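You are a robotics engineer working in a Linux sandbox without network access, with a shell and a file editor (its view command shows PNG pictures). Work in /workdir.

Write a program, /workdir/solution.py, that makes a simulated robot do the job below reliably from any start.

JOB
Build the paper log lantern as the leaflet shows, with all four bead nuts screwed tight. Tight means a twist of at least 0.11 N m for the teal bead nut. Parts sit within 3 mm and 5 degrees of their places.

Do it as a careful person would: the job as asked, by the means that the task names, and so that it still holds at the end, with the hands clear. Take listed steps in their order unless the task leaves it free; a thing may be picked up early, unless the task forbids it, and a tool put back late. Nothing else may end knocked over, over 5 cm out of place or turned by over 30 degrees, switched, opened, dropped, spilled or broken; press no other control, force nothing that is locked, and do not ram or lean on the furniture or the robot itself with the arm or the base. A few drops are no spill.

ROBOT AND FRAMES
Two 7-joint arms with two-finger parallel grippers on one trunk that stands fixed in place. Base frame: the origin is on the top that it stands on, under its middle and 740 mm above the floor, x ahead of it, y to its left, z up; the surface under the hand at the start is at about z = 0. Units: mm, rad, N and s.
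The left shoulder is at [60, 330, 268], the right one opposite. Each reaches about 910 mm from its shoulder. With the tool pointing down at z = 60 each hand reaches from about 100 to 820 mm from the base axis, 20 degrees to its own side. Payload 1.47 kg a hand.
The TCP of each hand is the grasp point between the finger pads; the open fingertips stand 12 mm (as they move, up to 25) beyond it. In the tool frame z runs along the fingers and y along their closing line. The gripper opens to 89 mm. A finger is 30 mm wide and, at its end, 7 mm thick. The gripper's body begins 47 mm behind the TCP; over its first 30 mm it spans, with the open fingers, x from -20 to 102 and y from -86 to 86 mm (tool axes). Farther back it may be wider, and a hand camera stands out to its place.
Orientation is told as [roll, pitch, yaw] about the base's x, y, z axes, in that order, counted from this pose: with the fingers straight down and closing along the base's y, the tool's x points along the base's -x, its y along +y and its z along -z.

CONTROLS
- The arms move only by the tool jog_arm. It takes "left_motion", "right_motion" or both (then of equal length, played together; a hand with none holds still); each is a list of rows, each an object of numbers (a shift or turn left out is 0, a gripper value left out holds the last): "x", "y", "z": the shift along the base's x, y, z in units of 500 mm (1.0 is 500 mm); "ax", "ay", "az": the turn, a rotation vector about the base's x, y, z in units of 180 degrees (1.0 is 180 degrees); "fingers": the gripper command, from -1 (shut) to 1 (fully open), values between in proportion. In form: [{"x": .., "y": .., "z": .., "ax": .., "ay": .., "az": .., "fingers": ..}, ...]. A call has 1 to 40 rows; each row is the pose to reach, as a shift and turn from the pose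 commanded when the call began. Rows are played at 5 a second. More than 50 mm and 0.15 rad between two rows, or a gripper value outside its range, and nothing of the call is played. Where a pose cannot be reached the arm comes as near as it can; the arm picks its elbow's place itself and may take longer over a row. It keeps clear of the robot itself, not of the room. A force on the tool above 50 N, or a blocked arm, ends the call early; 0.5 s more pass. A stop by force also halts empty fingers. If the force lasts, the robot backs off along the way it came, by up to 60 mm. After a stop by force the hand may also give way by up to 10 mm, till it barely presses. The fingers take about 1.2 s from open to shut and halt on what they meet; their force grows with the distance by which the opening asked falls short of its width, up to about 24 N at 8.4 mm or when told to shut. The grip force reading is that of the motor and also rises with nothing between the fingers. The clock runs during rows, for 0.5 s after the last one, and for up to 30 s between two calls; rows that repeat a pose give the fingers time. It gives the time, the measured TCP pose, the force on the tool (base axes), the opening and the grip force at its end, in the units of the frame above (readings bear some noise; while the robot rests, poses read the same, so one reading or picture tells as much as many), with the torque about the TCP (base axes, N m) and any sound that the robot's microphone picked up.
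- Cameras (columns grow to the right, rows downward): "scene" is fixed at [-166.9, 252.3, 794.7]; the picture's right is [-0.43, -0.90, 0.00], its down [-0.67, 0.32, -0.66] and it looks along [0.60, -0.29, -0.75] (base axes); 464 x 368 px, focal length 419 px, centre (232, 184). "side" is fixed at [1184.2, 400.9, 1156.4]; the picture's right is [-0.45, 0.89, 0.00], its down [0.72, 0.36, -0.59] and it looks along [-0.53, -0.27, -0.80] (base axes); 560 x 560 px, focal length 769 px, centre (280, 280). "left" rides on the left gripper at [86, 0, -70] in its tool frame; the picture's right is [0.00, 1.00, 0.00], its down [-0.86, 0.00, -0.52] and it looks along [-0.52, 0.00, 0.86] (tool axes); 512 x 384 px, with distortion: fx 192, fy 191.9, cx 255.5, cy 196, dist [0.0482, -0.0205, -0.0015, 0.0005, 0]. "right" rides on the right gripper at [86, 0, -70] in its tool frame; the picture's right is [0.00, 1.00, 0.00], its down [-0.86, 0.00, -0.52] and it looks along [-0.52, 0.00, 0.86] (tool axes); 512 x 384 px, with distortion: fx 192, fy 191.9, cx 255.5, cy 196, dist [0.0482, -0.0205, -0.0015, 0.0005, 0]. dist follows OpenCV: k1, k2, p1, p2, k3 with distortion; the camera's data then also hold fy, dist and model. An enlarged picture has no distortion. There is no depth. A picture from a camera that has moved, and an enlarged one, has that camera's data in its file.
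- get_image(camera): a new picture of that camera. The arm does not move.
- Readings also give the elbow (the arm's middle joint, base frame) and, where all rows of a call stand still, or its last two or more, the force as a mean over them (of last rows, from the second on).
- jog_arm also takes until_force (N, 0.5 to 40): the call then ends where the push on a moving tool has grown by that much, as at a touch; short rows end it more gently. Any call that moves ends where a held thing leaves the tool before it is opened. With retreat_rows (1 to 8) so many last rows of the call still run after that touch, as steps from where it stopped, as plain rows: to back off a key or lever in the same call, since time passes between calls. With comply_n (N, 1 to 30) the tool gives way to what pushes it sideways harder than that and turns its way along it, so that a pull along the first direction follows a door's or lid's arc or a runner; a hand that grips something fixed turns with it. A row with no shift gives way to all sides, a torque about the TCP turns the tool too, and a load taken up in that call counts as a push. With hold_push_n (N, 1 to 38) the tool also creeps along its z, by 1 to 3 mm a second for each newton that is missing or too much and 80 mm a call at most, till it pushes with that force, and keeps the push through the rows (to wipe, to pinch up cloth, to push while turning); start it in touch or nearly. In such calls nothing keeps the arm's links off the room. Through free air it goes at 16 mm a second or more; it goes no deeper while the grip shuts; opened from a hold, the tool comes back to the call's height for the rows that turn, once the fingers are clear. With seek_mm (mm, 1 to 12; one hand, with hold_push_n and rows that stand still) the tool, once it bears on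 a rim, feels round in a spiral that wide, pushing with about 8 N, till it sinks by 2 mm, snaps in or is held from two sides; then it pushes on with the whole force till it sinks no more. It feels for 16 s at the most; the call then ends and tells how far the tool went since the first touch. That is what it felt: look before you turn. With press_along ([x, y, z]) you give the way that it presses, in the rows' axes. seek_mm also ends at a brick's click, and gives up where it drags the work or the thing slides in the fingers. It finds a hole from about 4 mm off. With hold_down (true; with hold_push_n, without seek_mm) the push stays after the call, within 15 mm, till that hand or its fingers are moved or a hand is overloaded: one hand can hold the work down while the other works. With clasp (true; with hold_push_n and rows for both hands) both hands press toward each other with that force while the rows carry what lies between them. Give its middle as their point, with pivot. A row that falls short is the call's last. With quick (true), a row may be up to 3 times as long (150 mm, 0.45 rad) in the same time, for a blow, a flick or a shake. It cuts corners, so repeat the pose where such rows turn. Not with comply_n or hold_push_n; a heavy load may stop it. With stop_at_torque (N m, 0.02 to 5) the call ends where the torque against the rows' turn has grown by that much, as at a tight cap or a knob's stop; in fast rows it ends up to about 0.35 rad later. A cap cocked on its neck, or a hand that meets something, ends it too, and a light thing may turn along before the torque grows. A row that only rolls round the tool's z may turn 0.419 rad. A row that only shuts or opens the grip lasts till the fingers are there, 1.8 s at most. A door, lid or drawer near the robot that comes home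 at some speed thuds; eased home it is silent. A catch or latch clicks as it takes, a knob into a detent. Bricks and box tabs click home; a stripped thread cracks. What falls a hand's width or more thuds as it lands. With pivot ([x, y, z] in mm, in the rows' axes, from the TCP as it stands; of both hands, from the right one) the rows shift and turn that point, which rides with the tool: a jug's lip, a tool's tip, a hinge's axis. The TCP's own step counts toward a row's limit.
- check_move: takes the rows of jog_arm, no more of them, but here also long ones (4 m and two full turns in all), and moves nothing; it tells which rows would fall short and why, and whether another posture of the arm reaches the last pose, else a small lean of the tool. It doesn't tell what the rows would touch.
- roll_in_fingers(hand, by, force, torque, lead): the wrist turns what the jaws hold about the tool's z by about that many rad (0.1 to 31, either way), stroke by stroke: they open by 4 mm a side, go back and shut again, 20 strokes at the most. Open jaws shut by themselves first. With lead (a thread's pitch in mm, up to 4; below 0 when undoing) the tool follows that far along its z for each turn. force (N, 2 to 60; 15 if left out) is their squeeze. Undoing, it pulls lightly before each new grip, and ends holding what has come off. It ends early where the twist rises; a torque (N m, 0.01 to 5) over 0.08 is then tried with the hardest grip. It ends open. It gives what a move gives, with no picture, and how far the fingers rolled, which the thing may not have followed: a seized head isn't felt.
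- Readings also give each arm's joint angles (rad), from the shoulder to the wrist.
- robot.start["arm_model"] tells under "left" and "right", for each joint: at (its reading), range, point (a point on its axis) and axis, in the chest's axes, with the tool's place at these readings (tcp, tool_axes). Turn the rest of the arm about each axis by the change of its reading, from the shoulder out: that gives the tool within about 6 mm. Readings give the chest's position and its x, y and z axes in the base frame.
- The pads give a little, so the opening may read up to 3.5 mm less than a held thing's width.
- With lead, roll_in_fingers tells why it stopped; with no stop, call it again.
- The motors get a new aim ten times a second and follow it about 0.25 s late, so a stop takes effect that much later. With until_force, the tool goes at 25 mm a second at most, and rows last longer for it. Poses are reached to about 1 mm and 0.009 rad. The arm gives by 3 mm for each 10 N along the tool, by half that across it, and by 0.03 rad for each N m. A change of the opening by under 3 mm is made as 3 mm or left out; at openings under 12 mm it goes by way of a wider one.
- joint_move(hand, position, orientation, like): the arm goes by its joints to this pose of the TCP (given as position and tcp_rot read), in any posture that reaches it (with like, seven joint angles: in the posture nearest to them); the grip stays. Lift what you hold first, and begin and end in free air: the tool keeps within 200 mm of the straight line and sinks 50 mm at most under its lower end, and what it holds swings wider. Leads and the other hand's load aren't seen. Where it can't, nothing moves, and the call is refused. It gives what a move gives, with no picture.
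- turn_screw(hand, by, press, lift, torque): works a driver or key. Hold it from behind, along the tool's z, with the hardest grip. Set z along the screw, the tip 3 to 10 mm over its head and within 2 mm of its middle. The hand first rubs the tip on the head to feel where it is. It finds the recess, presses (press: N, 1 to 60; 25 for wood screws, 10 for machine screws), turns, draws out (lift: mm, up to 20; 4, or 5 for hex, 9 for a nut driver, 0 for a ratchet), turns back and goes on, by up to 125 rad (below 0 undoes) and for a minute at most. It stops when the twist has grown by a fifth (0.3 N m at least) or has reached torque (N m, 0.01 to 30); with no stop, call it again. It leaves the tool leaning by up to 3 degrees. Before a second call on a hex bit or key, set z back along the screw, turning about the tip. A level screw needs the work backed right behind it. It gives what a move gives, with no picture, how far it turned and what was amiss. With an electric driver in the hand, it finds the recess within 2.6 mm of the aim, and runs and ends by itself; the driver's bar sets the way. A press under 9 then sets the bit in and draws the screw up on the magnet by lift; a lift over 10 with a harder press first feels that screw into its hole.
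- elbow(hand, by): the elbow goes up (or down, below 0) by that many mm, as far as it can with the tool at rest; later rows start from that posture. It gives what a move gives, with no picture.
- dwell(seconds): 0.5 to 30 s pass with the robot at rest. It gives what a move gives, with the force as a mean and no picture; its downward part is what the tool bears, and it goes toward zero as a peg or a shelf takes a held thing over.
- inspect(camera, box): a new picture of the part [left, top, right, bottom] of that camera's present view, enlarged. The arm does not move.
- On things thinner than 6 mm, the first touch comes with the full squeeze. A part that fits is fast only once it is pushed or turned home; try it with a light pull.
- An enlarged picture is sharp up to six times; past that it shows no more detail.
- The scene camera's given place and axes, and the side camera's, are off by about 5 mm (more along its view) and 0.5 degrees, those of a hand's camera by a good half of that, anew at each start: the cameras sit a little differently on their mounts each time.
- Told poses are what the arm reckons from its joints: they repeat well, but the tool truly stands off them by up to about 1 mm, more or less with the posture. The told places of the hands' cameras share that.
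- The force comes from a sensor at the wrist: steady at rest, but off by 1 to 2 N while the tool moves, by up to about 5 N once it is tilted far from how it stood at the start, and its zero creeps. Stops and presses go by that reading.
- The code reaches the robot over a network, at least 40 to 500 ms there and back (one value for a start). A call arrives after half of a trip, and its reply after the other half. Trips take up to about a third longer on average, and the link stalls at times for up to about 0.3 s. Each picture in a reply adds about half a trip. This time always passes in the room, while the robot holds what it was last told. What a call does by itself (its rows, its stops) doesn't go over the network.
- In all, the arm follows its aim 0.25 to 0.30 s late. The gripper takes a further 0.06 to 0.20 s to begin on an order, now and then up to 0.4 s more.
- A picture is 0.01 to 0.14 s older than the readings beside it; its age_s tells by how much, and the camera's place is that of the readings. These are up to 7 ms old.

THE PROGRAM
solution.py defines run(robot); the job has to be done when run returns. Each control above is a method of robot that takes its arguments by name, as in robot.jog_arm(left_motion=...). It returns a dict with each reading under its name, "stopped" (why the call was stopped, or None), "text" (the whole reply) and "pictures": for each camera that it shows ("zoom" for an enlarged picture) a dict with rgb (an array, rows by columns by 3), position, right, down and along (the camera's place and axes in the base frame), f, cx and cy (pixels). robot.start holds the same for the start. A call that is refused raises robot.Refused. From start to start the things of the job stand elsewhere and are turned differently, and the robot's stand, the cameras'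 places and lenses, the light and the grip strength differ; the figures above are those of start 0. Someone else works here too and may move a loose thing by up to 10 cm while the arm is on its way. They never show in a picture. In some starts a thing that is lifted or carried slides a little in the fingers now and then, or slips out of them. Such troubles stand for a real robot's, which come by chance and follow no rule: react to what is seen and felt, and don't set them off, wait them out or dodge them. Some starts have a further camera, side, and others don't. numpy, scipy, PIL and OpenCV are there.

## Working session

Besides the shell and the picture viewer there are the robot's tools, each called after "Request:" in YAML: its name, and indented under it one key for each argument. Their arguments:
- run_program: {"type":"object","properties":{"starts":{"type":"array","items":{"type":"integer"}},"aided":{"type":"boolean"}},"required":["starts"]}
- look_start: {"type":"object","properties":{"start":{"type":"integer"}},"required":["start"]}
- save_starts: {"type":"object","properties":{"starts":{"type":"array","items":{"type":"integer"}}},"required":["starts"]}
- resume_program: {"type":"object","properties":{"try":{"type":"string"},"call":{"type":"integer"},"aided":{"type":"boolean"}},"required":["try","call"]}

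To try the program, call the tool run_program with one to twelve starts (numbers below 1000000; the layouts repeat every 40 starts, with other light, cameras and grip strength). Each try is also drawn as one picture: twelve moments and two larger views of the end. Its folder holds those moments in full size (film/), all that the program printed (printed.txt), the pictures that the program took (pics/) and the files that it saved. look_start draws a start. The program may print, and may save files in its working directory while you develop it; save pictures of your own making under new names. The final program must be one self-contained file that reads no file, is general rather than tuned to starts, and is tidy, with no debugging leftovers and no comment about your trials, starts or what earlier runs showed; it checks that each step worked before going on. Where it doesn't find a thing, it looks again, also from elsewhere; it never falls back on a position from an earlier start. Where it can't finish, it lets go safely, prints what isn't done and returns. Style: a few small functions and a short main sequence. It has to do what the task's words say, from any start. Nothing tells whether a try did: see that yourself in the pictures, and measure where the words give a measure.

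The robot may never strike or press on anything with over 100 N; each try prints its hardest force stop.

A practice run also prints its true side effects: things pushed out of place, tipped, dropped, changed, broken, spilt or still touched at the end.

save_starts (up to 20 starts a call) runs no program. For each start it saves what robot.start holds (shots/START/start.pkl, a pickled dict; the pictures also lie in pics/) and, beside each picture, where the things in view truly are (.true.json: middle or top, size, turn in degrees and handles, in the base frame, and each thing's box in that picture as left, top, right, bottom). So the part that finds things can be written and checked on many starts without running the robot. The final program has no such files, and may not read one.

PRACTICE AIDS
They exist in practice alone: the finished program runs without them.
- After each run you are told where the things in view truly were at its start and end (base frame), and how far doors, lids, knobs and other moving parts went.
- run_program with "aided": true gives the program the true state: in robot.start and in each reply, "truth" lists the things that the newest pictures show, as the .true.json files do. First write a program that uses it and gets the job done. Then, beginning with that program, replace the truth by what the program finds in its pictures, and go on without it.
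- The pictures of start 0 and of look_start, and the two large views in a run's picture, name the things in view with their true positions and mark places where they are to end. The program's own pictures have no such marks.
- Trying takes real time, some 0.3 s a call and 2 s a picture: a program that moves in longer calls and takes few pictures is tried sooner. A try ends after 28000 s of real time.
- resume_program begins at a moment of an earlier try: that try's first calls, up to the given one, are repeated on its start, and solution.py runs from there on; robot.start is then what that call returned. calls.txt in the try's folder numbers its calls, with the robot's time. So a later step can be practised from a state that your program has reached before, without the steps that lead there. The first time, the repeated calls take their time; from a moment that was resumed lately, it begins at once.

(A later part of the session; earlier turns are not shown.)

Request:
run_program:
  starts: [75,79,113,101,89,85,91,88,106,118,80,122]
  aided: true

```text
start 75: the program ran to its end; ended at 1333 s after 748 calls; force stops 0; side effects: none; picture: runs/030_start75/film.png
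truly, at the start (base frame, mm): lantern base middle [463.0, 41.0, 48.0], turned -178.0 degrees; battery tea light middle [689.0, -192.0, 18.0], turned -86.0 degrees; red card shade middle [113.0, -60.0, 30.0], turned 58.0 degrees; gold paper log middle [593.0, -36.0, 8.0], turned -58.0 degrees; gold paper log middle [809.0, 125.0, 8.0], turned 52.0 degrees; brown paper log middle [206.0, 5.0, 8.0], turned 66.0 degrees; brown paper log middle [289.0, 5.0, 8.0], turned -75.0 degrees; gold paper log middle [647.0, 106.0, 8.0], turned -78.0 degrees; gold paper log middle [718.0, -43.0, 8.0], turned -12.0 degrees; brown paper log middle [270.0, 174.0, 8.0], turned -16.0 degrees; brown paper log middle [119.0, 76.0, 8.0], turned -90.0 degrees; lantern top frame middle [434.0, -135.0, 30.0], turned 30.0 degrees; teal bead nut middle [768.0, -205.0, 11.0], turned -39.0 degrees; teal bead nut middle [622.0, -210.0, 11.0], turned -162.0 degrees; teal bead nut middle [275.0, -124.0, 11.0], turned -130.0 degrees; teal bead nut middle [375.0, 145.0, 11.0], turned 48.0 degrees
truly, at the end (base frame, mm): lantern base middle [447.0, 31.0, 48.0], turned 170.0 degrees; battery tea light middle [446.0, 32.0, 32.0], turned -67.0 degrees; red card shade middle [447.0, 31.0, 44.0], turned 107.0 degrees; gold paper log middle [456.0, 77.0, 22.0], turned -11.0 degrees; gold paper log middle [439.0, -15.0, 54.0], turned -10.0 degrees; brown paper log middle [493.0, 23.0, 38.0], turned 79.0 degrees; brown paper log middle [401.0, 40.0, 38.0], turned -100.0 degrees; gold paper log middle [439.0, -15.0, 22.0], turned 170.0 degrees; gold paper log middle [456.0, 77.0, 54.0], turned -10.0 degrees; brown paper log middle [494.0, 23.0, 70.0], turned -100.0 degrees; brown paper log middle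 [401.0, 40.0, 70.0], turned -101.0 degrees; lantern top frame middle [448.0, 32.0, 108.0], turned -10.0 degrees; teal bead nut middle [484.0, -24.0, 95.0], turned 22.0 degrees; teal bead nut middle [502.0, 69.0, 95.0], turned -79.0 degrees; teal bead nut middle [409.0, 86.0, 95.0], turned -63.0 degrees; teal bead nut middle [392.0, -6.0, 95.0], turned 5.0 degrees
the lantern is built

start 79: the program ran to its end; ended at 29 s after 27 calls; force stops 0; side effects: none; picture: runs/030_start79/film.png
truly, at the start (base frame, mm): lantern base middle [436.0, 52.0, 48.0], turned 157.0 degrees; battery tea light middle [726.0, -159.0, 18.0], turned 73.0 degrees; red card shade middle [645.0, -108.0, 30.0], turned -97.0 degrees; gold paper log middle [579.0, 24.0, 8.0], turned 106.0 degrees; gold paper log middle [808.0, -192.0, 8.0], turned -85.0 degrees; brown paper log middle [304.0, -118.0, 8.0], turned -58.0 degrees; brown paper log middle [231.0, 123.0, 8.0], turned 93.0 degrees; gold paper log middle [650.0, 11.0, 8.0], turned -87.0 degrees; gold paper log middle [707.0, 82.0, 8.0], turned -93.0 degrees; brown paper log middle [118.0, 118.0, 8.0], turned -116.0 degrees; brown paper log middle [268.0, 81.0, 8.0], turned -90.0 degrees; lantern top frame middle [449.0, -150.0, 30.0], turned -169.0 degrees; teal bead nut middle [776.0, 103.0, 11.0], turned 93.0 degrees; teal bead nut middle [721.0, -90.0, 11.0], turned -12.0 degrees; teal bead nut middle [146.0, -9.0, 11.0], turned 134.0 degrees; teal bead nut middle [231.0, -206.0, 11.0], turned 88.0 degrees
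truly, at the end (base frame, mm): lantern base middle [436.0, 52.0, 48.0], turned 157.0 degrees; battery tea light middle [726.0, -159.0, 18.0], turned 73.0 degrees; red card shade middle [645.0, -108.0, 30.0], turned -97.0 degrees; gold paper log middle [579.0, 24.0, 8.0], turned 106.0 degrees; gold paper log middle [808.0, -192.0, 8.0], turned -85.0 degrees; brown paper log middle [304.0, -118.0, 8.0], turned -58.0 degrees; brown paper log middle [231.0, 123.0, 8.0], turned 93.0 degrees; gold paper log middle [650.0, 11.0, 8.0], turned -87.0 degrees; gold paper log middle [707.0, 82.0, 8.0], turned -93.0 degrees; brown paper log middle [118.0, 118.0, 8.0], turned -116.0 degrees; brown paper log middle [268.0, 81.0, 8.0], turned -90.0 degrees; lantern top frame middle [449.0, -150.0, 30.0], turned -169.0 degrees; teal bead nut middle [776.0, 103.0, 11.0], turned 93.0 degrees; teal bead nut middle [721.0, -90.0, 11.0], turned -12.0 degrees; teal bead nut middle [146.0, -9.0, 11.0], turned 134.0 degrees; teal bead nut middle [231.0, -206.0, 11.0], turned 88.0 degrees
trouble: there is no clear way for the arm
trouble: there is no clear way for the arm
trouble: there is no clear way for the arm
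trouble: there is no clear way for the arm
trouble: there is no clear way for the arm
trouble: there is no clear way for the arm
trouble: there is no clear way for the arm
trouble: there is no clear way for the arm
trouble: there is no clear way for the arm
trouble: there is no clear way for the arm
trouble: there is no clear way for the arm
trouble: there is no clear way for the arm
trouble: there is no clear way for the arm
trouble: there is no clear way for the arm
trouble: there is no clear way for the arm
trouble: there is no clear way for the arm
trouble: there is no clear way for the arm
trouble: there is no clear way for the arm
trouble: there is no clear way for the arm
trouble: there is no clear way for the arm
not done: tea light, shade, gold log, gold log, brown log, brown log, gold log, gold log, brown log, brown log, top frame, bead nut, bead nut, bead nut, bead nut

start 113: the program ran to its end; ended at 1632 s after 778 calls; force stops 0; side effects: none; picture: runs/030_start113/film.png
truly, at the start (base frame, mm): lantern base middle [234.0, 333.0, 48.0], turned -44.0 degrees; battery tea light middle [274.0, 518.0, 18.0], turned -23.0 degrees; red card shade middle [267.0, -59.0, 30.0], turned 79.0 degrees; gold paper log middle [459.0, 352.0, 8.0], turned 142.0 degrees; gold paper log middle [607.0, 418.0, 8.0], turned -115.0 degrees; brown paper log middle [243.0, 157.0, 8.0], turned -36.0 degrees; brown paper log middle [156.0, 158.0, 8.0], turned -31.0 degrees; gold paper log middle [658.0, 297.0, 8.0], turned 64.0 degrees; gold paper log middle [536.0, 232.0, 8.0], turned 93.0 degrees; brown paper log middle [94.0, 138.0, 8.0], turned -52.0 degrees; brown paper log middle [61.0, 60.0, 8.0], turned 150.0 degrees; lantern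 top frame middle [414.0, 152.0, 30.0], turned -135.0 degrees; teal bead nut middle [312.0, 227.0, 11.0], turned 82.0 degrees; teal bead nut middle [395.0, 22.0, 11.0], turned -122.0 degrees; teal bead nut middle [327.0, 28.0, 11.0], turned -135.0 degrees; teal bead nut middle [91.0, -59.0, 11.0], turned -86.0 degrees
truly, at the end (base frame, mm): lantern base middle [454.0, 533.0, 48.0], turned -21.0 degrees; battery tea light middle [454.0, 533.0, 32.0], turned 1.0 degrees; red card shade middle [454.0, 533.0, 44.0], turned 162.0 degrees; gold paper log middle [471.0, 576.0, 22.0], turned 159.0 degrees; gold paper log middle [437.0, 488.0, 54.0], turned -21.0 degrees; brown paper log middle [498.0, 515.0, 38.0], turned 69.0 degrees; brown paper log middle [156.0, 158.0, 8.0], turned -31.0 degrees; gold paper log middle [683.0, 283.0, 8.0], turned 56.0 degrees; gold paper log middle [437.0, 489.0, 22.0], turned 159.0 degrees; brown paper log middle [410.0, 550.0, 38.0], turned 69.0 degrees; brown paper log middle [61.0, 60.0, 8.0], turned 150.0 degrees; lantern top frame middle [414.0, 152.0, 30.0], turned -135.0 degrees; teal bead nut middle [312.0, 227.0, 11.0], turned 82.0 degrees; teal bead nut middle [395.0, 22.0, 11.0], turned -122.0 degrees; teal bead nut middle [327.0, 28.0, 11.0], turned -135.0 degrees; teal bead nut middle [91.0, -59.0, 11.0], turned -86.0 degrees
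trouble: the gold log is not in the fingers
trouble: no hand reaches a gold log
trouble: no hand reaches a gold log
trouble: no hand reaches a gold log
trouble: no hand reaches a gold log
trouble: no hand reaches a gold log
trouble: no hand reaches a gold log
trouble: no hand reaches a gold log
trouble: no hand reaches a gold log
trouble: no hand reaches a gold log
not done: gold log, brown log, brown log, top frame, bead nut, bead nut, bead nut, bead nut

start 101: the program ran to its end; ended at 1615 s after 855 calls; force stops 0; side effects: none; picture: runs/030_start101/film.png
truly, at the start (base frame, mm): lantern base middle [230.0, 272.0, 48.0], turned -133.0 degrees; battery tea light middle [546.0, 249.0, 18.0], turned -21.0 degrees; red card shade middle [255.0, 58.0, 30.0], turned 48.0 degrees; gold paper log middle [676.0, 292.0, 8.0], turned -118.0 degrees; gold paper log middle [356.0, 356.0, 8.0], turned -43.0 degrees; brown paper log middle [166.0, 135.0, 8.0], turned 117.0 degrees; brown paper log middle [248.0, -158.0, 8.0], turned 157.0 degrees; gold paper log middle [483.0, 239.0, 8.0], turned 135.0 degrees; gold paper log middle [462.0, 539.0, 8.0], turned 167.0 degrees; brown paper log middle [141.0, 15.0, 8.0], turned -42.0 degrees; brown paper log middle [86.0, -80.0, 8.0], turned -88.0 degrees; lantern top frame middle [407.0, 105.0, 30.0], turned 134.0 degrees; teal bead nut middle [386.0, 236.0, 11.0], turned 136.0 degrees; teal bead nut middle [328.0, -24.0, 11.0], turned 51.0 degrees; teal bead nut middle [48.0, 146.0, 11.0], turned 123.0 degrees; teal bead nut middle [136.0, -173.0, 11.0], turned -51.0 degrees
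truly, at the end (base frame, mm): lantern base middle [443.0, 699.0, 48.0], turned -79.0 degrees; battery tea light middle [444.0, 699.0, 32.0], turned 21.0 degrees; red card shade middle [443.0, 699.0, 44.0], turned 135.0 degrees; gold paper log middle [489.0, 707.0, 22.0], turned -79.0 degrees; gold paper log middle [489.0, 708.0, 54.0], turned -78.0 degrees; brown paper log middle [452.0, 653.0, 70.0], turned -169.0 degrees; brown paper log middle [453.0, 653.0, 38.0], turned -169.0 degrees; gold paper log middle [397.0, 690.0, 54.0], turned 101.0 degrees; gold paper log middle [397.0, 689.0, 22.0], turned 101.0 degrees; brown paper log middle [433.0, 744.0, 38.0], turned 11.0 degrees; brown paper log middle [434.0, 744.0, 70.0], turned 11.0 degrees; lantern top frame middle [442.0, 699.0, 108.0], turned -79.0 degrees; teal bead nut middle [498.0, 662.0, 95.0], turned 161.0 degrees; teal bead nut middle [388.0, 736.0, 95.0], turned 120.0 degrees; teal bead nut middle [480.0, 754.0, 95.0], turned -119.0 degrees; teal bead nut middle [406.0, 644.0, 95.0], turned 53.0 degrees
the lantern is built

start 89: the program ran to its end; ended at 1329 s after 788 calls; force stops 0; side effects: none; picture: runs/030_start89/film.png
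truly, at the start (base frame, mm): lantern base middle [321.0, 268.0, 48.0], turned -136.0 degrees; battery tea light middle [520.0, 463.0, 18.0], turned -21.0 degrees; red card shade middle [122.0, -53.0, 30.0], turned 67.0 degrees; gold paper log middle [400.0, 342.0, 8.0], turned -43.0 degrees; gold paper log middle [416.0, 390.0, 8.0], turned -46.0 degrees; brown paper log middle [196.0, 137.0, 8.0], turned -51.0 degrees; brown paper log middle [247.0, -82.0, 8.0], turned -127.0 degrees; gold paper log middle [432.0, 457.0, 8.0], turned 132.0 degrees; gold paper log middle [544.0, 205.0, 8.0], turned -88.0 degrees; brown paper log middle [251.0, 398.0, 8.0], turned -122.0 degrees; brown paper log middle [41.0, 155.0, 8.0], turned -163.0 degrees; lantern top frame middle [433.0, 119.0, 30.0], turned -36.0 degrees; teal bead nut middle [584.0, 299.0, 11.0], turned -71.0 degrees; teal bead nut middle [494.0, 297.0, 11.0], turned -160.0 degrees; teal bead nut middle [333.0, 60.0, 11.0], turned -69.0 degrees; teal bead nut middle [202.0, 20.0, 11.0], turned 123.0 degrees
truly, at the end (base frame, mm): lantern base middle [319.0, 284.0, 48.0], turned -146.0 degrees; battery tea light middle [319.0, 283.0, 32.0], turned -77.0 degrees; red card shade middle [319.0, 283.0, 44.0], turned 101.0 degrees; gold paper log middle [345.0, 245.0, 54.0], turned -146.0 degrees; gold paper log middle [293.0, 323.0, 54.0], turned -147.0 degrees; brown paper log middle [358.0, 309.0, 38.0], turned -56.0 degrees; brown paper log middle [280.0, 257.0, 38.0], turned -56.0 degrees; gold paper log middle [293.0, 324.0, 22.0], turned 34.0 degrees; gold paper log middle [345.0, 245.0, 22.0], turned -146.0 degrees; brown paper log middle [358.0, 310.0, 70.0], turned 123.0 degrees; brown paper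 log middle [280.0, 258.0, 70.0], turned 123.0 degrees; lantern top frame middle [319.0, 284.0, 108.0], turned 34.0 degrees; teal bead nut middle [306.0, 219.0, 95.0], turned -121.0 degrees; teal bead nut middle [384.0, 271.0, 95.0], turned -113.0 degrees; teal bead nut middle [332.0, 349.0, 95.0], turned -46.0 degrees; teal bead nut middle [253.0, 297.0, 95.0], turned 110.0 degrees
the lantern is built

start 85: the program ran to its end; ended at 1283 s after 772 calls; force stops 0; side effects: none; picture: runs/030_start85/film.png
truly, at the start (base frame, mm): lantern base middle [303.0, 203.0, 48.0], turned 59.0 degrees; battery tea light middle [550.0, 267.0, 18.0], turned -68.0 degrees; red card shade middle [277.0, -61.0, 30.0], turned 40.0 degrees; gold paper log middle [364.0, 339.0, 8.0], turned -35.0 degrees; gold paper log middle [610.0, 413.0, 8.0], turned -45.0 degrees; brown paper log middle [254.0, 46.0, 8.0], turned -41.0 degrees; brown paper log middle [62.0, 208.0, 8.0], turned 27.0 degrees; gold paper log middle [647.0, 244.0, 8.0], turned 47.0 degrees; gold paper log middle [445.0, 327.0, 8.0], turned 136.0 degrees; brown paper log middle [111.0, 110.0, 8.0], turned 13.0 degrees; brown paper log middle [156.0, -42.0, 8.0], turned -55.0 degrees; lantern top frame middle [414.0, 81.0, 30.0], turned -135.0 degrees; teal bead nut middle [476.0, 235.0, 11.0], turned 163.0 degrees; teal bead nut middle [488.0, 398.0, 11.0], turned -135.0 degrees; teal bead nut middle [230.0, -10.0, 11.0], turned -24.0 degrees; teal bead nut middle [60.0, -64.0, 11.0], turned 53.0 degrees
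truly, at the end (base frame, mm): lantern base middle [299.0, 220.0, 48.0], turned 38.0 degrees; battery tea light middle [299.0, 220.0, 32.0], turned -105.0 degrees; red card shade middle [300.0, 219.0, 44.0], turned 48.0 degrees; gold paper log middle [271.0, 257.0, 54.0], turned -142.0 degrees; gold paper log middle [270.0, 256.0, 22.0], turned -143.0 degrees; brown paper log middle [262.0, 192.0, 70.0], turned -52.0 degrees; brown paper log middle [336.0, 248.0, 70.0], turned -52.0 degrees; gold paper log middle [327.0, 182.0, 22.0], turned 38.0 degrees; gold paper log middle [327.0, 182.0, 54.0], turned 37.0 degrees; brown paper log middle [336.0, 248.0, 38.0], turned -52.0 degrees; brown paper log middle [262.0, 191.0, 38.0], turned -52.0 degrees; lantern top frame middle [299.0, 220.0, 108.0], turned -142.0 degrees; teal bead nut middle [290.0, 154.0, 95.0], turned -129.0 degrees; teal bead nut middle [233.0, 228.0, 95.0], turned 164.0 degrees; teal bead nut middle [307.0, 286.0, 95.0], turned 70.0 degrees; teal bead nut middle [365.0, 211.0, 95.0], turned 104.0 degrees
trouble: the hand did not get to its place (stopped in row 8 (right hand): the held thing left the tool; the commanded pose is now the measured one)
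the lantern is built

start 91: the program ran to its end; ended at 1674 s after 803 calls; force stops 0; side effects: none; picture: runs/030_start91/film.png
truly, at the start (base frame, mm): lantern base middle [222.0, -121.0, 48.0], turned -93.0 degrees; battery tea light middle [367.0, -234.0, 18.0], turned 85.0 degrees; red card shade middle [443.0, -234.0, 30.0], turned -74.0 degrees; gold paper log middle [219.0, 29.0, 8.0], turned -4.0 degrees; gold paper log middle [301.0, 106.0, 8.0], turned -31.0 degrees; brown paper log middle [236.0, -224.0, 8.0], turned 3.0 degrees; brown paper log middle [226.0, -270.0, 8.0], turned 0.0 degrees; gold paper log middle [70.0, 152.0, 8.0], turned -86.0 degrees; gold paper log middle [433.0, 83.0, 8.0], turned -76.0 degrees; brown paper log middle [409.0, -356.0, 8.0], turned -32.0 degrees; brown paper log middle [178.0, -455.0, 8.0], turned 145.0 degrees; lantern top frame middle [385.0, -100.0, 30.0], turned -90.0 degrees; teal bead nut middle [388.0, 213.0, 11.0], turned -120.0 degrees; teal bead nut middle [140.0, 197.0, 11.0], turned -153.0 degrees; teal bead nut middle [192.0, -337.0, 11.0], turned -31.0 degrees; teal bead nut middle [285.0, -328.0, 11.0], turned 111.0 degrees
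truly, at the end (base frame, mm): lantern base middle [240.0, -114.0, 48.0], turned -118.0 degrees; battery tea light middle [240.0, -114.0, 32.0], turned 104.0 degrees; red card shade middle [240.0, -114.0, 44.0], turned -58.0 degrees; gold paper log middle [198.0, -91.0, 22.0], turned -118.0 degrees; gold paper log middle [198.0, -91.0, 54.0], turned -119.0 degrees; brown paper log middle [262.0, -72.0, 38.0], turned -28.0 degrees; brown paper log middle [217.0, -154.0, 70.0], turned -28.0 degrees; gold paper log middle [280.0, -136.0, 54.0], turned -118.0 degrees; gold paper log middle [281.0, -136.0, 22.0], turned -119.0 degrees; brown paper log middle [217.0, -155.0, 38.0], turned -28.0 degrees; brown paper log middle [262.0, -72.0, 70.0], turned 151.0 degrees; lantern top frame middle [239.0, -113.0, 108.0], turned -118.0 degrees; teal bead nut middle [220.0, -50.0, 95.0], turned 28.0 degrees; teal bead nut middle [303.0, -94.0, 95.0], turned -55.0 degrees; teal bead nut middle [176.0, -133.0, 95.0], turned -100.0 degrees; teal bead nut middle [259.0, -177.0, 95.0], turned 131.0 degrees
trouble: the fingers did not shut on the brown log
the lantern is built

start 88: the program ran to its end; ended at 1427 s after 821 calls; force stops 0; side effects: none; picture: runs/030_start88/film.png
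truly, at the start (base frame, mm): lantern base middle [272.0, -150.0, 48.0], turned -90.0 degrees; battery tea light middle [146.0, -118.0, 18.0], turned -28.0 degrees; red card shade middle [557.0, -455.0, 30.0], turned 6.0 degrees; gold paper log middle [320.0, 2.0, 8.0], turned 77.0 degrees; gold paper log middle [414.0, 105.0, 8.0], turned -106.0 degrees; brown paper log middle [276.0, -506.0, 8.0], turned -176.0 degrees; brown paper log middle [296.0, -306.0, 8.0], turned 17.0 degrees; gold paper log middle [197.0, 39.0, 8.0], turned -89.0 degrees; gold paper log middle [517.0, 74.0, 8.0], turned 87.0 degrees; brown paper log middle [234.0, -375.0, 8.0], turned 5.0 degrees; brown paper log middle [225.0, -434.0, 8.0], turned -16.0 degrees; lantern top frame middle [437.0, -87.0, 30.0], turned 7.0 degrees; teal bead nut middle [256.0, 116.0, 11.0], turned 90.0 degrees; teal bead nut middle [138.0, 52.0, 11.0], turned 113.0 degrees; teal bead nut middle [366.0, -406.0, 11.0], turned -24.0 degrees; teal bead nut middle [491.0, -314.0, 11.0], turned -53.0 degrees
truly, at the end (base frame, mm): lantern base middle [250.0, -123.0, 48.0], turned -112.0 degrees; battery tea light middle [251.0, -123.0, 32.0], turned -33.0 degrees; red card shade middle [251.0, -123.0, 44.0], turned 14.0 degrees; gold paper log middle [294.0, -140.0, 54.0], turned -112.0 degrees; gold paper log middle [206.0, -105.0, 54.0], turned 68.0 degrees; brown paper log middle [233.0, -166.0, 38.0], turned 158.0 degrees; brown paper log middle [267.0, -79.0, 38.0], turned -21.0 degrees; gold paper log middle [206.0, -105.0, 22.0], turned -111.0 degrees; gold paper log middle [293.0, -139.0, 22.0], turned 68.0 degrees; brown paper log middle [232.0, -166.0, 70.0], turned -22.0 degrees; brown paper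 log middle [267.0, -79.0, 70.0], turned -22.0 degrees; lantern top frame middle [249.0, -122.0, 108.0], turned 68.0 degrees; teal bead nut middle [276.0, -184.0, 95.0], turned 21.0 degrees; teal bead nut middle [189.0, -149.0, 95.0], turned 43.0 degrees; teal bead nut middle [311.0, -96.0, 95.0], turned -2.0 degrees; teal bead nut middle [224.0, -61.0, 95.0], turned -27.0 degrees
trouble: the hand did not get to its place (stopped in row 5 (left hand): the held thing left the tool; the commanded pose is now the measured one)
trouble: the base is not where it was seen
the lantern is built

start 106: the program ran to its end; ended at 1363 s after 777 calls; force stops 0; side effects: none; picture: runs/030_start106/film.png
truly, at the start (base frame, mm): lantern base middle [211.0, 137.0, 48.0], turned -15.0 degrees; battery tea light middle [325.0, 384.0, 18.0], turned 67.0 degrees; red card shade middle [469.0, 21.0, 30.0], turned -130.0 degrees; gold paper log middle [198.0, 300.0, 8.0], turned 20.0 degrees; gold paper log middle [365.0, 502.0, 8.0], turned 8.0 degrees; brown paper log middle [273.0, 30.0, 8.0], turned 1.0 degrees; brown paper log middle [287.0, -42.0, 8.0], turned 28.0 degrees; gold paper log middle [381.0, 248.0, 8.0], turned 168.0 degrees; gold paper log middle [173.0, 487.0, 8.0], turned 105.0 degrees; brown paper log middle [505.0, -110.0, 8.0], turned -60.0 degrees; brown paper log middle [251.0, -184.0, 8.0], turned 43.0 degrees; lantern top frame middle [446.0, 141.0, 30.0], turned -91.0 degrees; teal bead nut middle [409.0, 390.0, 11.0], turned -128.0 degrees; teal bead nut middle [358.0, 318.0, 11.0], turned 3.0 degrees; teal bead nut middle [359.0, -116.0, 11.0], turned -99.0 degrees; teal bead nut middle [170.0, -99.0, 11.0],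 turned -137.0 degrees
truly, at the end (base frame, mm): lantern base middle [283.0, 647.0, 48.0], turned 84.0 degrees; battery tea light middle [283.0, 648.0, 32.0], turned 76.0 degrees; red card shade middle [284.0, 647.0, 44.0], turned -16.0 degrees; gold paper log middle [330.0, 642.0, 54.0], turned 83.0 degrees; gold paper log middle [330.0, 642.0, 22.0], turned 84.0 degrees; brown paper log middle [288.0, 695.0, 38.0], turned 174.0 degrees; brown paper log middle [278.0, 601.0, 70.0], turned 174.0 degrees; gold paper log middle [237.0, 653.0, 22.0], turned -96.0 degrees; gold paper log middle [236.0, 653.0, 54.0], turned 84.0 degrees; brown paper log middle [288.0, 694.0, 70.0], turned -6.0 degrees; brown paper log middle [278.0, 601.0, 38.0], turned 174.0 degrees; lantern top frame middle [283.0, 647.0, 108.0], turned -97.0 degrees; teal bead nut middle [334.0, 689.0, 95.0], turned -113.0 degrees; teal bead nut middle [231.0, 606.0, 95.0], turned 40.0 degrees; teal bead nut middle [325.0, 596.0, 95.0], turned -176.0 degrees; teal bead nut middle [241.0, 699.0, 95.0], turned -19.0 degrees
the lantern is built

start 118: the program ran to its end; ended at 1727 s after 765 calls; force stops 0; side effects: none; picture: runs/030_start118/film.png
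truly, at the start (base frame, mm): lantern base middle [298.0, -267.0, 48.0], turned -45.0 degrees; battery tea light middle [125.0, 102.0, 18.0], turned 41.0 degrees; red card shade middle [487.0, -229.0, 30.0], turned 41.0 degrees; gold paper log middle [170.0, -190.0, 8.0], turned -131.0 degrees; gold paper log middle [318.0, -80.0, 8.0], turned 45.0 degrees; brown paper log middle [231.0, -478.0, 8.0], turned -69.0 degrees; brown paper log middle [622.0, -295.0, 8.0], turned -166.0 degrees; gold paper log middle [188.0, -48.0, 8.0], turned 35.0 degrees; gold paper log middle [310.0, 40.0, 8.0], turned 117.0 degrees; brown paper log middle [541.0, -388.0, 8.0], turned -31.0 degrees; brown paper log middle [414.0, -425.0, 8.0], turned -77.0 degrees; lantern top frame middle [410.0, -131.0, 30.0], turned -38.0 degrees; teal bead nut middle [281.0, -61.0, 11.0], turned -37.0 degrees; teal bead nut middle [186.0, 41.0, 11.0], turned -20.0 degrees; teal bead nut middle [568.0, -567.0, 11.0], turned -41.0 degrees; teal bead nut middle [448.0, -570.0, 11.0], turned 110.0 degrees
truly, at the end (base frame, mm): lantern base middle [391.0, -704.0, 48.0], turned -120.0 degrees; battery tea light middle [391.0, -704.0, 32.0], turned -64.0 degrees; red card shade middle [391.0, -703.0, 44.0], turned -19.0 degrees; gold paper log middle [170.0, -190.0, 8.0], turned -131.0 degrees; gold paper log middle [395.0, -185.0, 15.0], turned -2.0 degrees; brown paper log middle [231.0, -478.0, 8.0], turned -69.0 degrees; brown paper log middle [414.0, -664.0, 38.0], turned 150.0 degrees; gold paper log middle [432.0, -727.0, 22.0], turned -120.0 degrees; gold paper log middle [351.0, -680.0, 22.0], turned 61.0 degrees; brown paper log middle [541.0, -388.0, 8.0], turned -31.0 degrees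; brown paper log middle [367.0, -744.0, 38.0], turned -29.0 degrees; lantern top frame middle [410.0, -131.0, 30.0], turned -38.0 degrees; teal bead nut middle [281.0, -61.0, 11.0], turned -37.0 degrees; teal bead nut middle [186.0, 41.0, 11.0], turned -20.0 degrees; teal bead nut middle [568.0, -567.0, 11.0], turned -41.0 degrees; teal bead nut middle [448.0, -570.0, 11.0], turned 110.0 degrees
trouble: the arm did not get to its place (stopped (right hand): the held thing left the tool; the commanded pose is now the measured one)
trouble: no hand reaches a gold log
trouble: no hand reaches a gold log
trouble: no hand reaches a gold log
trouble: no hand reaches a gold log
trouble: no hand reaches a gold log
trouble: no hand reaches a gold log
trouble: no hand reaches a gold log
trouble: no hand reaches a gold log
trouble: no hand reaches a gold log
not done: gold log, gold log, brown log, brown log, top frame, bead nut, bead nut, bead nut, bead nut

start 80: the program ran to its end; ended at 1364 s after 714 calls; force stops 0; side effects: none; picture: runs/030_start80/film.png
truly, at the start (base frame, mm): lantern base middle [436.0, 95.0, 48.0], turned -93.0 degrees; battery tea light middle [690.0, -94.0, 18.0], turned -56.0 degrees; red card shade middle [376.0, -111.0, 30.0], turned -133.0 degrees; gold paper log middle [564.0, 28.0, 8.0], turned -86.0 degrees; gold paper log middle [629.0, 29.0, 8.0], turned -91.0 degrees; brown paper log middle [330.0, 27.0, 8.0], turned -89.0 degrees; brown paper log middle [262.0, 27.0, 8.0], turned -63.0 degrees; gold paper log middle [685.0, 80.0, 8.0], turned -91.0 degrees; gold paper log middle [800.0, 130.0, 8.0], turned 32.0 degrees; brown paper log middle [286.0, -117.0, 8.0], turned -117.0 degrees; brown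 paper log middle [142.0, -10.0, 8.0], turned 153.0 degrees; lantern top frame middle [510.0, -139.0, 30.0], turned -76.0 degrees; teal bead nut middle [631.0, -76.0, 11.0], turned -13.0 degrees; teal bead nut middle [638.0, 140.0, 11.0], turned 149.0 degrees; teal bead nut middle [376.0, 204.0, 11.0], turned 128.0 degrees; teal bead nut middle [98.0, -123.0, 11.0], turned 178.0 degrees
truly, at the end (base frame, mm): lantern base middle [438.0, 105.0, 48.0], turned -104.0 degrees; battery tea light middle [439.0, 105.0, 32.0], turned -40.0 degrees; red card shade middle [439.0, 105.0, 44.0], turned -131.0 degrees; gold paper log middle [392.0, 117.0, 22.0], turned -104.0 degrees; gold paper log middle [484.0, 94.0, 22.0], turned -104.0 degrees; brown paper log middle [450.0, 151.0, 38.0], turned -13.0 degrees; brown paper log middle [428.0, 59.0, 38.0], turned -14.0 degrees; gold paper log middle [392.0, 116.0, 54.0], turned -103.0 degrees; gold paper log middle [484.0, 94.0, 54.0], turned 76.0 degrees; brown paper log middle [427.0, 60.0, 70.0], turned -14.0 degrees; brown paper log middle [449.0, 151.0, 70.0], turned 166.0 degrees; lantern top frame middle [438.0, 106.0, 108.0], turned -104.0 degrees; teal bead nut middle [381.0, 70.0, 95.0], turned 51.0 degrees; teal bead nut middle [404.0, 162.0, 95.0], turned -137.0 degrees; teal bead nut middle [495.0, 140.0, 95.0], turned 177.0 degrees; teal bead nut middle [473.0, 48.0, 95.0], turned 174.0 degrees
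the lantern is built

start 122: the program ran to its end; ended at 1441 s after 877 calls; force stops 0; side effects: none; picture: runs/030_start122/film.png
truly, at the start (base frame, mm): lantern base middle [291.0, -268.0, 48.0], turned 39.0 degrees; battery tea light middle [30.0, -188.0, 18.0], turned -151.0 degrees; red card shade middle [583.0, -528.0, 30.0], turned -116.0 degrees; gold paper log middle [242.0, -77.0, 8.0], turned 44.0 degrees; gold paper log middle [158.0, -371.0, 8.0], turned -127.0 degrees; brown paper log middle [383.0, -383.0, 8.0], turned 68.0 degrees; brown paper log middle [353.0, -536.0, 8.0], turned 37.0 degrees; gold paper log middle [276.0, 53.0, 8.0], turned -123.0 degrees; gold paper log middle [125.0, -228.0, 8.0], turned 76.0 degrees; brown paper log middle [628.0, -396.0, 8.0], turned -139.0 degrees; brown paper log middle [488.0, -407.0, 8.0], turned 60.0 degrees; lantern top frame middle [441.0, -147.0, 30.0], turned -40.0 degrees; teal bead nut middle [178.0, -53.0, 11.0], turned -34.0 degrees; teal bead nut middle [308.0, -8.0, 11.0], turned 128.0 degrees; teal bead nut middle [588.0, -369.0, 11.0], turned 69.0 degrees; teal bead nut middle [481.0, -574.0, 11.0], turned 136.0 degrees
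truly, at the end (base frame, mm): lantern base middle [423.0, -715.0, 48.0], turned -35.0 degrees; battery tea light middle [422.0, -715.0, 32.0], turned -155.0 degrees; red card shade middle [423.0, -716.0, 44.0], turned -150.0 degrees; gold paper log middle [396.0, -754.0, 22.0], turned -34.0 degrees; gold paper log middle [396.0, -753.0, 54.0], turned -35.0 degrees; brown paper log middle [461.0, -742.0, 70.0], turned 55.0 degrees; brown paper log middle [461.0, -742.0, 38.0], turned 55.0 degrees; gold paper log middle [449.0, -676.0, 22.0], turned 145.0 degrees; gold paper log middle [449.0, -677.0, 54.0], turned 146.0 degrees; brown paper log middle [385.0, -688.0, 70.0], turned -125.0 degrees; brown paper log middle [384.0, -689.0, 38.0], turned 55.0 degrees; lantern top frame middle [423.0, -715.0, 108.0], turned 145.0 degrees; teal bead nut middle [435.0, -781.0, 95.0], turned -175.0 degrees; teal bead nut middle [411.0, -650.0, 95.0], turned 5.0 degrees; teal bead nut middle [357.0, -727.0, 95.0], turned -10.0 degrees; teal bead nut middle [488.0, -703.0, 95.0], turned 143.0 degrees
trouble: the hand did not get to its place (stopped in row 9 (right hand): the held thing left the tool; the commanded pose is now the measured one)
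trouble: the arm did not get to its place (stopped (right hand): the held thing left the tool; the commanded pose is now the measured one)
the lantern is built
```

```bash
cd /workdir; grep -h RECHECK runs/030_*/trace.txt | cut -c1-100; echo; head -20 runs/030_start79/trace.txt | cut -c1-220
```

```text
RECHECK [np.float64(0.11), np.float64(0.06), np.float64(0.11), np.float64(0.15)] [200.0] [199.0]
RECHECK [np.float64(0.12), np.float64(0.14)] [244.0] [240.0]
RECHECK [np.float64(0.17)] [101.0] [100.0]
RECHECK [np.float64(0.13)] [258.0] [257.0]
RECHECK [np.float64(0.2)] [179.0] [177.0]
RECHECK [np.float64(0.16)] [24.0] [25.0]
RECHECK [np.float64(0.16)] [112.0] [112.0]
RECHECK [np.float64(0.16)] [197.0] [195.0]
RECHECK [np.float64(0.13)] [328.0] [327.0]
RECHECK [np.float64(0.02), np.float64(-0.01), np.float64(0.01), np.float64(0.0), np.float64(0.09), n
RECHECK [np.float64(0.0), np.float64(0.03), np.float64(0.07), np.float64(0.12), np.float64(0.14)] [3
RECHECK [np.float64(0.13)] [194.0] [193.0]
RECHECK [np.float64(0.15)] [86.0] [86.0]
RECHECK [np.float64(0.05), np.float64(0.05), np.float64(0.06), np.float64(0.12), np.float64(0.11), n
RECHECK [np.float64(0.17)] [101.0] [100.0]
RECHECK [np.float64(0.09), np.float64(0.13)] [25.0] [25.0]
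RECHECK [np.float64(0.06), np.float64(0.09), np.float64(0.12), np.float64(0.17)] [146.0] [146.0]
RECHECK [np.float64(0.17)] [251.0] [249.0]

leaflet 6.815099477767944
  [14.0] l joint_move   ->  p=[413.0, 438.4, 357.9] r=[-0.028, -0.04, 1.327] F=[0.0, 0.0, 0.1] M=[0.0, 0.01, 0.0] w=88.7/0.0 
  [15.9] l joint_move   ->  p=[292.5, 613.2, 393.9] r=[-0.065, -0.028, 2.625] F=[-0.1, -0.1, -0.1] M=[0.01, 0.0, 0.0] w=88.7/0.0 
  [18.0] l joint_move   ->  p=[106.4, 696.3, 413.8] r=[-0.049, 0.011, -2.395] F=[0.1, 0.1, 0.0] M=[-0.01, 0.01, 0.0] w=88.7/0.1 
  [19.8] l joint_move   ->  p=[-98.2, 675.4, 419.6] r=[0.005, 0.0, -1.14] F=[0.2, 0.0, 0.0] M=[-0.01, 0.04, 0.0] w=88.7/0.1 
TROUBLE there is no clear way for the arm
   TRUTH [('tern base', [436.0, 52.0, 48.0], 157.0, 0), ('ard shade', [645.0, -108.0, 30.0], -97.0, 0), ('paper log', [579.0, 24.0, 8.0], 106.0, 0), ('paper log', [304.0, -118.0, 8.0], -58.0, 0), ('paper log', [650.0, 11
TROUBLE there is no clear way for the arm
   TRUTH [('tern base', [436.0, 52.0, 48.0], 157.0, 0), ('ard shade', [645.0, -108.0, 30.0], -97.0, 0), ('paper log', [579.0, 24.0, 8.0], 106.0, 0), ('paper log', [304.0, -118.0, 8.0], -58.0, 0), ('paper log', [650.0, 11
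TROUBLE there is no clear way for the arm
   TRUTH [('tern base', [436.0, 52.0, 48.0], 157.0, 0), ('ard shade', [645.0, -108.0, 30.0], -97.0, 0), ('paper log', [579.0, 24.0, 8.0], 106.0, 0), ('paper log', [304.0, -118.0, 8.0], -58.0, 0), ('paper log', [650.0, 11
TROUBLE there is no clear way for the arm
   TRUTH [('tern base', [436.0, 52.0, 48.0], 157.0, 0), ('ard shade', [645.0, -108.0, 30.0], -97.0, 0), ('paper log', [579.0, 24.0, 8.0], 106.0, 0), ('paper log', [304.0, -118.0, 8.0], -58.0, 0), ('paper log', [650.0, 11
TROUBLE there is no clear way for the arm
   TRUTH [('tern base', [436.0, 52.0, 48.0], 157.0, 0), ('ard shade', [645.0, -108.0, 30.0], -97.0, 0), ('paper log', [579.0, 24.0, 8.0], 106.0, 0), ('paper log', [304.0, -118.0, 8.0], -58.0, 0), ('paper log', [650.0, 11
TROUBLE there is no clear way for the arm
   TRUTH [('tern base', [436.0, 52.0, 48.0], 157.0, 0), ('ard shade', [645.0, -108.0, 30.0], -97.0, 0), ('paper log', [579.0, 24.0, 8.0], 106.0, 0), ('paper log', [304.0, -118.0, 8.0], -58.0, 0), ('paper log', [650.0, 11
TROUBLE there is no clear way for the arm
   TRUTH [('tern base', [436.0, 52.0, 48.0], 157.0, 0), ('ard shade', [645.0, -108.0, 30.0], -97.0, 0), ('paper log', [579.0, 24.0, 8.0], 106.0, 0), ('paper log', [304.0, -118.0, 8.0], -58.0, 0), ('paper log', [650.0, 11
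TROUBLE there is no clear way for the arm
```

View /workdir/runs/030_start79/film.png

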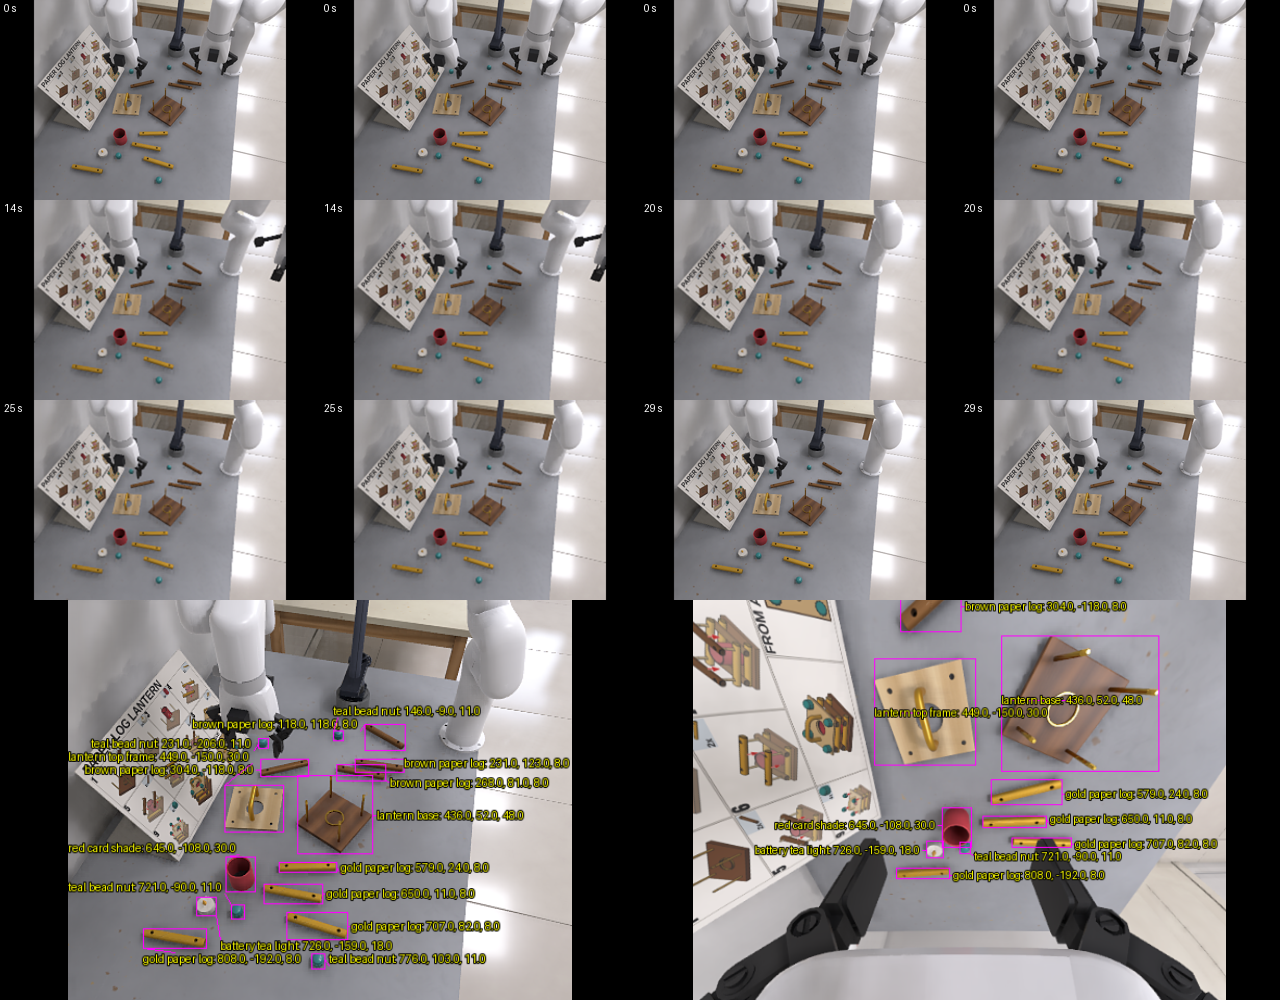

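```bash
cd /workdir && grep RECHECK runs/030_*/trace.txt | sed 's/np.float64//g; s/[()]//g; s/runs.030_//; s/.trace.txt//' | awk 'NF>7' | cut -c1-160; for s in 113 118; do n=$(grep -n "TROUBLE" runs/030_start$s/trace.txt | head -1 | cut -d: -f1); sed -n "$((n-8)),$((n+2))p" runs/030_start$s/trace.txt | cut -c1-260; grep -A1 "no hand reaches" runs/030_start$s/trace.txt | head -2 | cut -c1-600;  done
```

```text
start80:RECHECK [0.02, -0.01, 0.01, 0.0, 0.09, 0.1, 0.07, 0.05] [280.0] [278.0]
start85:RECHECK [0.0, 0.03, 0.07, 0.12, 0.14] [33.0] [32.0]
start88:RECHECK [0.05, 0.05, 0.06, 0.12, 0.11, 0.14] [140.0] [133.0]
  [464.3] l joint_move   ->  p=[659.1, 300.7, 177.0] r=[0.001, -0.003, -2.098] F=[0.0, -0.1, 0.1] M=[0.02, 0.0, 0.02] w=28.9/0.0 
  [466.3] l jog_arm 2 rows to [0. 0. 0.] f=None  ->  p=[659.0, 300.7, 176.9] r=[0.002, -0.005, -2.096] F=[0.3, -0.1, 0.0] M=[0.02, 0.04, 0.02] w=28.9/0.1 
  [467.7] l jog_arm 4 rows to [  0.   0. -80.] f=None  ->  p=[659.1, 301.3, 97.5] r=[0.0, 0.002, -2.096] F=[0.4, -0.4, 0.0] M=[0.06, 0.04, 0.03] w=28.9/0.0 
  #49 locate gold share=1.00 at [656.8 297.3  -0. ] yaw=64.3 moved [-4.3  -0.17 -0.  ] [-0.  -0.   4.3]
  [469.0] l jog_arm 2 rows to [ -2.   -3.8 -30. ] f=None  ->  p=[657.1, 297.3, 66.8] r=[-0.002, 0.002, -2.024] F=[-0.1, -0.4, -0.3] M=[0.06, -0.02, 0.02] w=28.9/0.0 
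  [471.9] l jog_arm 11 rows to [  0.   0. -40.] f=None {'until_force': 5} ->  p=[656.6, 297.2, 26.1] r=[-0.002, 0.001, -2.016] F=[0.9, -0.4, 0.0] M=[0.05, 0.11, 0.03] w=28.9/0.1 
  [473.6] l jog_arm 2 rows to [0. 0. 0.] f=None  ->  p=[657.0, 297.3, 26.2] r=[-0.002, 0.001, -2.016] F=[0.3, -0.3, 0.1] M=[0.07, 0.03, 0.02] w=17.9/24.9 
  [476.4] l jog_arm 11 rows to [  0.   0. 150.] f=None  ->  p=[656.3, 297.1, 176.6] r=[-0.002, 0.001, -2.016] F=[0.1, -0.4, -0.4] M=[0.06, 0.01, 0.01] w=17.9/0.3 
TROUBLE the gold log is not in the fingers
   TRUTH [('paper log', [657.0, 297.0, 159.0], 65.0, 0)]
  [478.1] l jog_arm 2 rows to [0. 0. 0.] f=None  ->  p=[656.6, 297.0, 176.6] r=[-0.002, 0.001, -2.016] F=[-0.2, -0.5, -0.2] M=[0.07, -0.04, 0.02] w=27.9/0.0 {'heard': 'thud'}
TROUBLE no hand reaches a gold log
  [590.4] l jog_arm 2 rows to [0. 0. 0.] f=None  ->  p=[-98.0, 675.5, 420.1] r=[-0.002, -0.003, -1.142] F=[0.2, -0.4, -0.3] M=[0.06, 0.02, 0.03] w=27.9/0.0 
  [422.2] r jog_arm 2 rows to [0. 0. 0.] f=None  ->  p=[319.0, -80.2, 176.7] r=[0.0, 0.003, -2.356] F=[0.5, 0.1, 0.4] M=[-0.01, 0.08, -0.02] w=29.3/0.1 
  [424.5] r jog_arm 4 rows to [  0.  -0. -80.] f=None  ->  p=[317.6, -79.7, 96.4] r=[0.0, 0.0, -2.356] F=[0.6, 0.1, 0.6] M=[-0.02, 0.1, -0.01] w=29.3/0.1 
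  #38 locate gold share=1.00 at [317.3 -80.7  -0. ] yaw=44.3 moved [-1.22 -0.05 -0.  ] [ 0.  -0.  -0.7]
  [426.2] r jog_arm 2 rows to [ -0.8  -0.9 -30. ] f=None  ->  p=[317.5, -80.7, 66.6] r=[0.0, 0.002, -2.367] F=[0.4, -0.1, 0.5] M=[0.02, 0.08, -0.01] w=29.3/0.0 
  [429.2] r jog_arm 11 rows to [  0.   0. -40.] f=None {'until_force': 5} ->  p=[317.5, -80.8, 27.0] r=[0.0, 0.002, -2.367] F=[0.4, 0.2, 0.7] M=[-0.03, 0.07, -0.01] w=29.3/0.1 
  [430.9] r jog_arm 2 rows to [0. 0. 0.] f=None  ->  p=[317.4, -80.9, 27.1] r=[0.0, 0.002, -2.367] F=[0.4, 0.3, 0.7] M=[-0.03, 0.06, -0.01] w=18.0/21.0 
  [433.9] r jog_arm 10 rows to [  0.   0. 150.] f=None  ->  p=[317.6, -80.5, 176.9] r=[0.0, 0.002, -2.367] F=[0.8, 0.2, -0.1] M=[-0.03, 0.12, -0.02] w=18.0/21.3 
  [435.7] r joint_move   -> stopped (right hand): the held thing left the tool; the commanded pose is now the measured one p=[389.7, -152.0, 181.3] r=[-0.012, -0.004, -2.846] F=[0.5, 0.1, 0.3] M=[-0.01, 0.09, -0.02] w=8.1/0.0 
TROUBLE the arm did not get to its place (stopped (right hand): the held thing left the tool; the commanded pose is now the measured one)
   TRUTH [('paper log', [395.0, -185.0, 15.0], -2.0, 90), ('top frame', [410.0, -131.0, 30.0], -38.0, 0), (' bead nut', [281.0, -61.0, 11.0], -37.0, 0)]
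  [437.7] r jog_arm 2 rows to [0. 0. 0.] f=None  ->  p=[389.5, -151.7, 181.3] r=[-0.012, -0.004, -2.846] F=[0.5, 0.0, 0.4] M=[-0.01, 0.09, -0.02] w=28.4/0.0 
TROUBLE no hand reaches a gold log
  [561.8] r jog_arm 2 rows to [0. 0. 0.] f=None  ->  p=[112.7, 113.5, 420.5] r=[0.0, 0.0, -1.69] F=[0.4, 0.0, 0.1] M=[-0.01, 0.08, -0.02] w=28.1/0.2 
```

Request:
save_starts:
  starts: [79]

```text
shots/79: start.pkl, pics/000_scene.true.json, pics/000_right.true.json, pics/000_left.true.json, pics/000_side.true.json
```

```bash
cd /workdir && cat runs/030_start113/calls.txt | sed -n 1,3p; n=$(grep -n "TROUBLE" runs/030_start113/trace.txt | head -1 | cut -d: -f1); sed -n "$((n+2)),\$p" runs/030_start113/trace.txt | grep -v "joint_move\|jog_arm" | cut -c1-200 | head -20; ls runs/030_start113/pics | tail -30 | tr '\n' ' '; grep -n "^476\|^478\| 476\.\| 478\." runs/030_start113/calls.txt | head
```

```text
1 0.1 s get_image
2 0.3 s get_image
3 0.4 s get_image
  #50 locate base share=0.71 at [452.9 532.6   0. ] yaw=158.8 moved [0.19 0.12 0.  ] [ 0.  -0.  -0.1]
  #51 locate gold share=0.31 at [468.  575.3  46. ] yaw=158.8 moved [1.77 1.89 0.  ] [ 0. -0.  0.]
   CONFIRM gold 0 0.31 2.6
TROUBLE no hand reaches a gold log
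  #52 locate base share=0.74 at [453.3 532.8   0. ] yaw=158.5 moved [ 0.05 -0.2   0.  ] [-0.  -0.  -0.3]
  #53 locate gold share=0.44 at [471.6 574.   46. ] yaw=158.6 moved [-1.99  1.99  0.  ] [-0.  -0.   0.1]
   CONFIRM gold 0 0.44 2.8
TROUBLE no hand reaches a gold log
  #54 locate base share=0.78 at [453.6 532.8   0. ] yaw=158.6 moved [-0.31 -0.08  0.  ] [ 0. -0.  0.]
  #55 locate gold share=0.35 at [471.6 573.9  46. ] yaw=158.5 moved [-1.79  2.26  0.  ] [ 0.  0. -0.]
   CONFIRM gold 0 0.35 2.9
TROUBLE no hand reaches a gold log
  #56 locate base share=0.74 at [453.6 532.7   0. ] yaw=158.6 moved [-0.14  0.15  0.  ] [ 0. -0.  0.]
  #57 locate gold share=0.43 at [472.2 573.6  46. ] yaw=158.5 moved [-2.42  2.23  0.  ] [-0.   0.  -0.2]
   CONFIRM gold 0 0.43 3.3
TROUBLE no hand reaches a gold log
  #58 locate base share=0.80 at [453.4 532.6   0. ] yaw=158.5 moved [0.21 0.28 0.  ] [-0.  -0.  -0.1]
  #59 locate gold share=0.31 at [471.6 573.8  46. ] yaw=158.6 moved [-1.89  1.96  0.  ] [0.  0.  0.1]
   CONFIRM gold 0 0.31 2.7
TROUBLE no hand reaches a gold log
783_scene.json 783_scene.png 784_right.json 784_right.png 785_left.json 785_left.png 786_side.json 786_side.png 789_left.json 789_left.png 791_left.json 791_left.png 799_right.json 799_right.png 804_right.json 804_right.png 812_left.json 812_left.png 815_left.json 815_left.png 820_left.json 820_left.png 822_left.json 822_left.png 829_right.json 829_right.png 832_right.json 832_right.png 835_right.json 835_right.png 272:272 476.4 s jog_arm
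273:273 476.6 s get_image
274:274 478.1 s jog_arm
476:476 931.7 s joint_move
478:478 936.7 s joint_move
```

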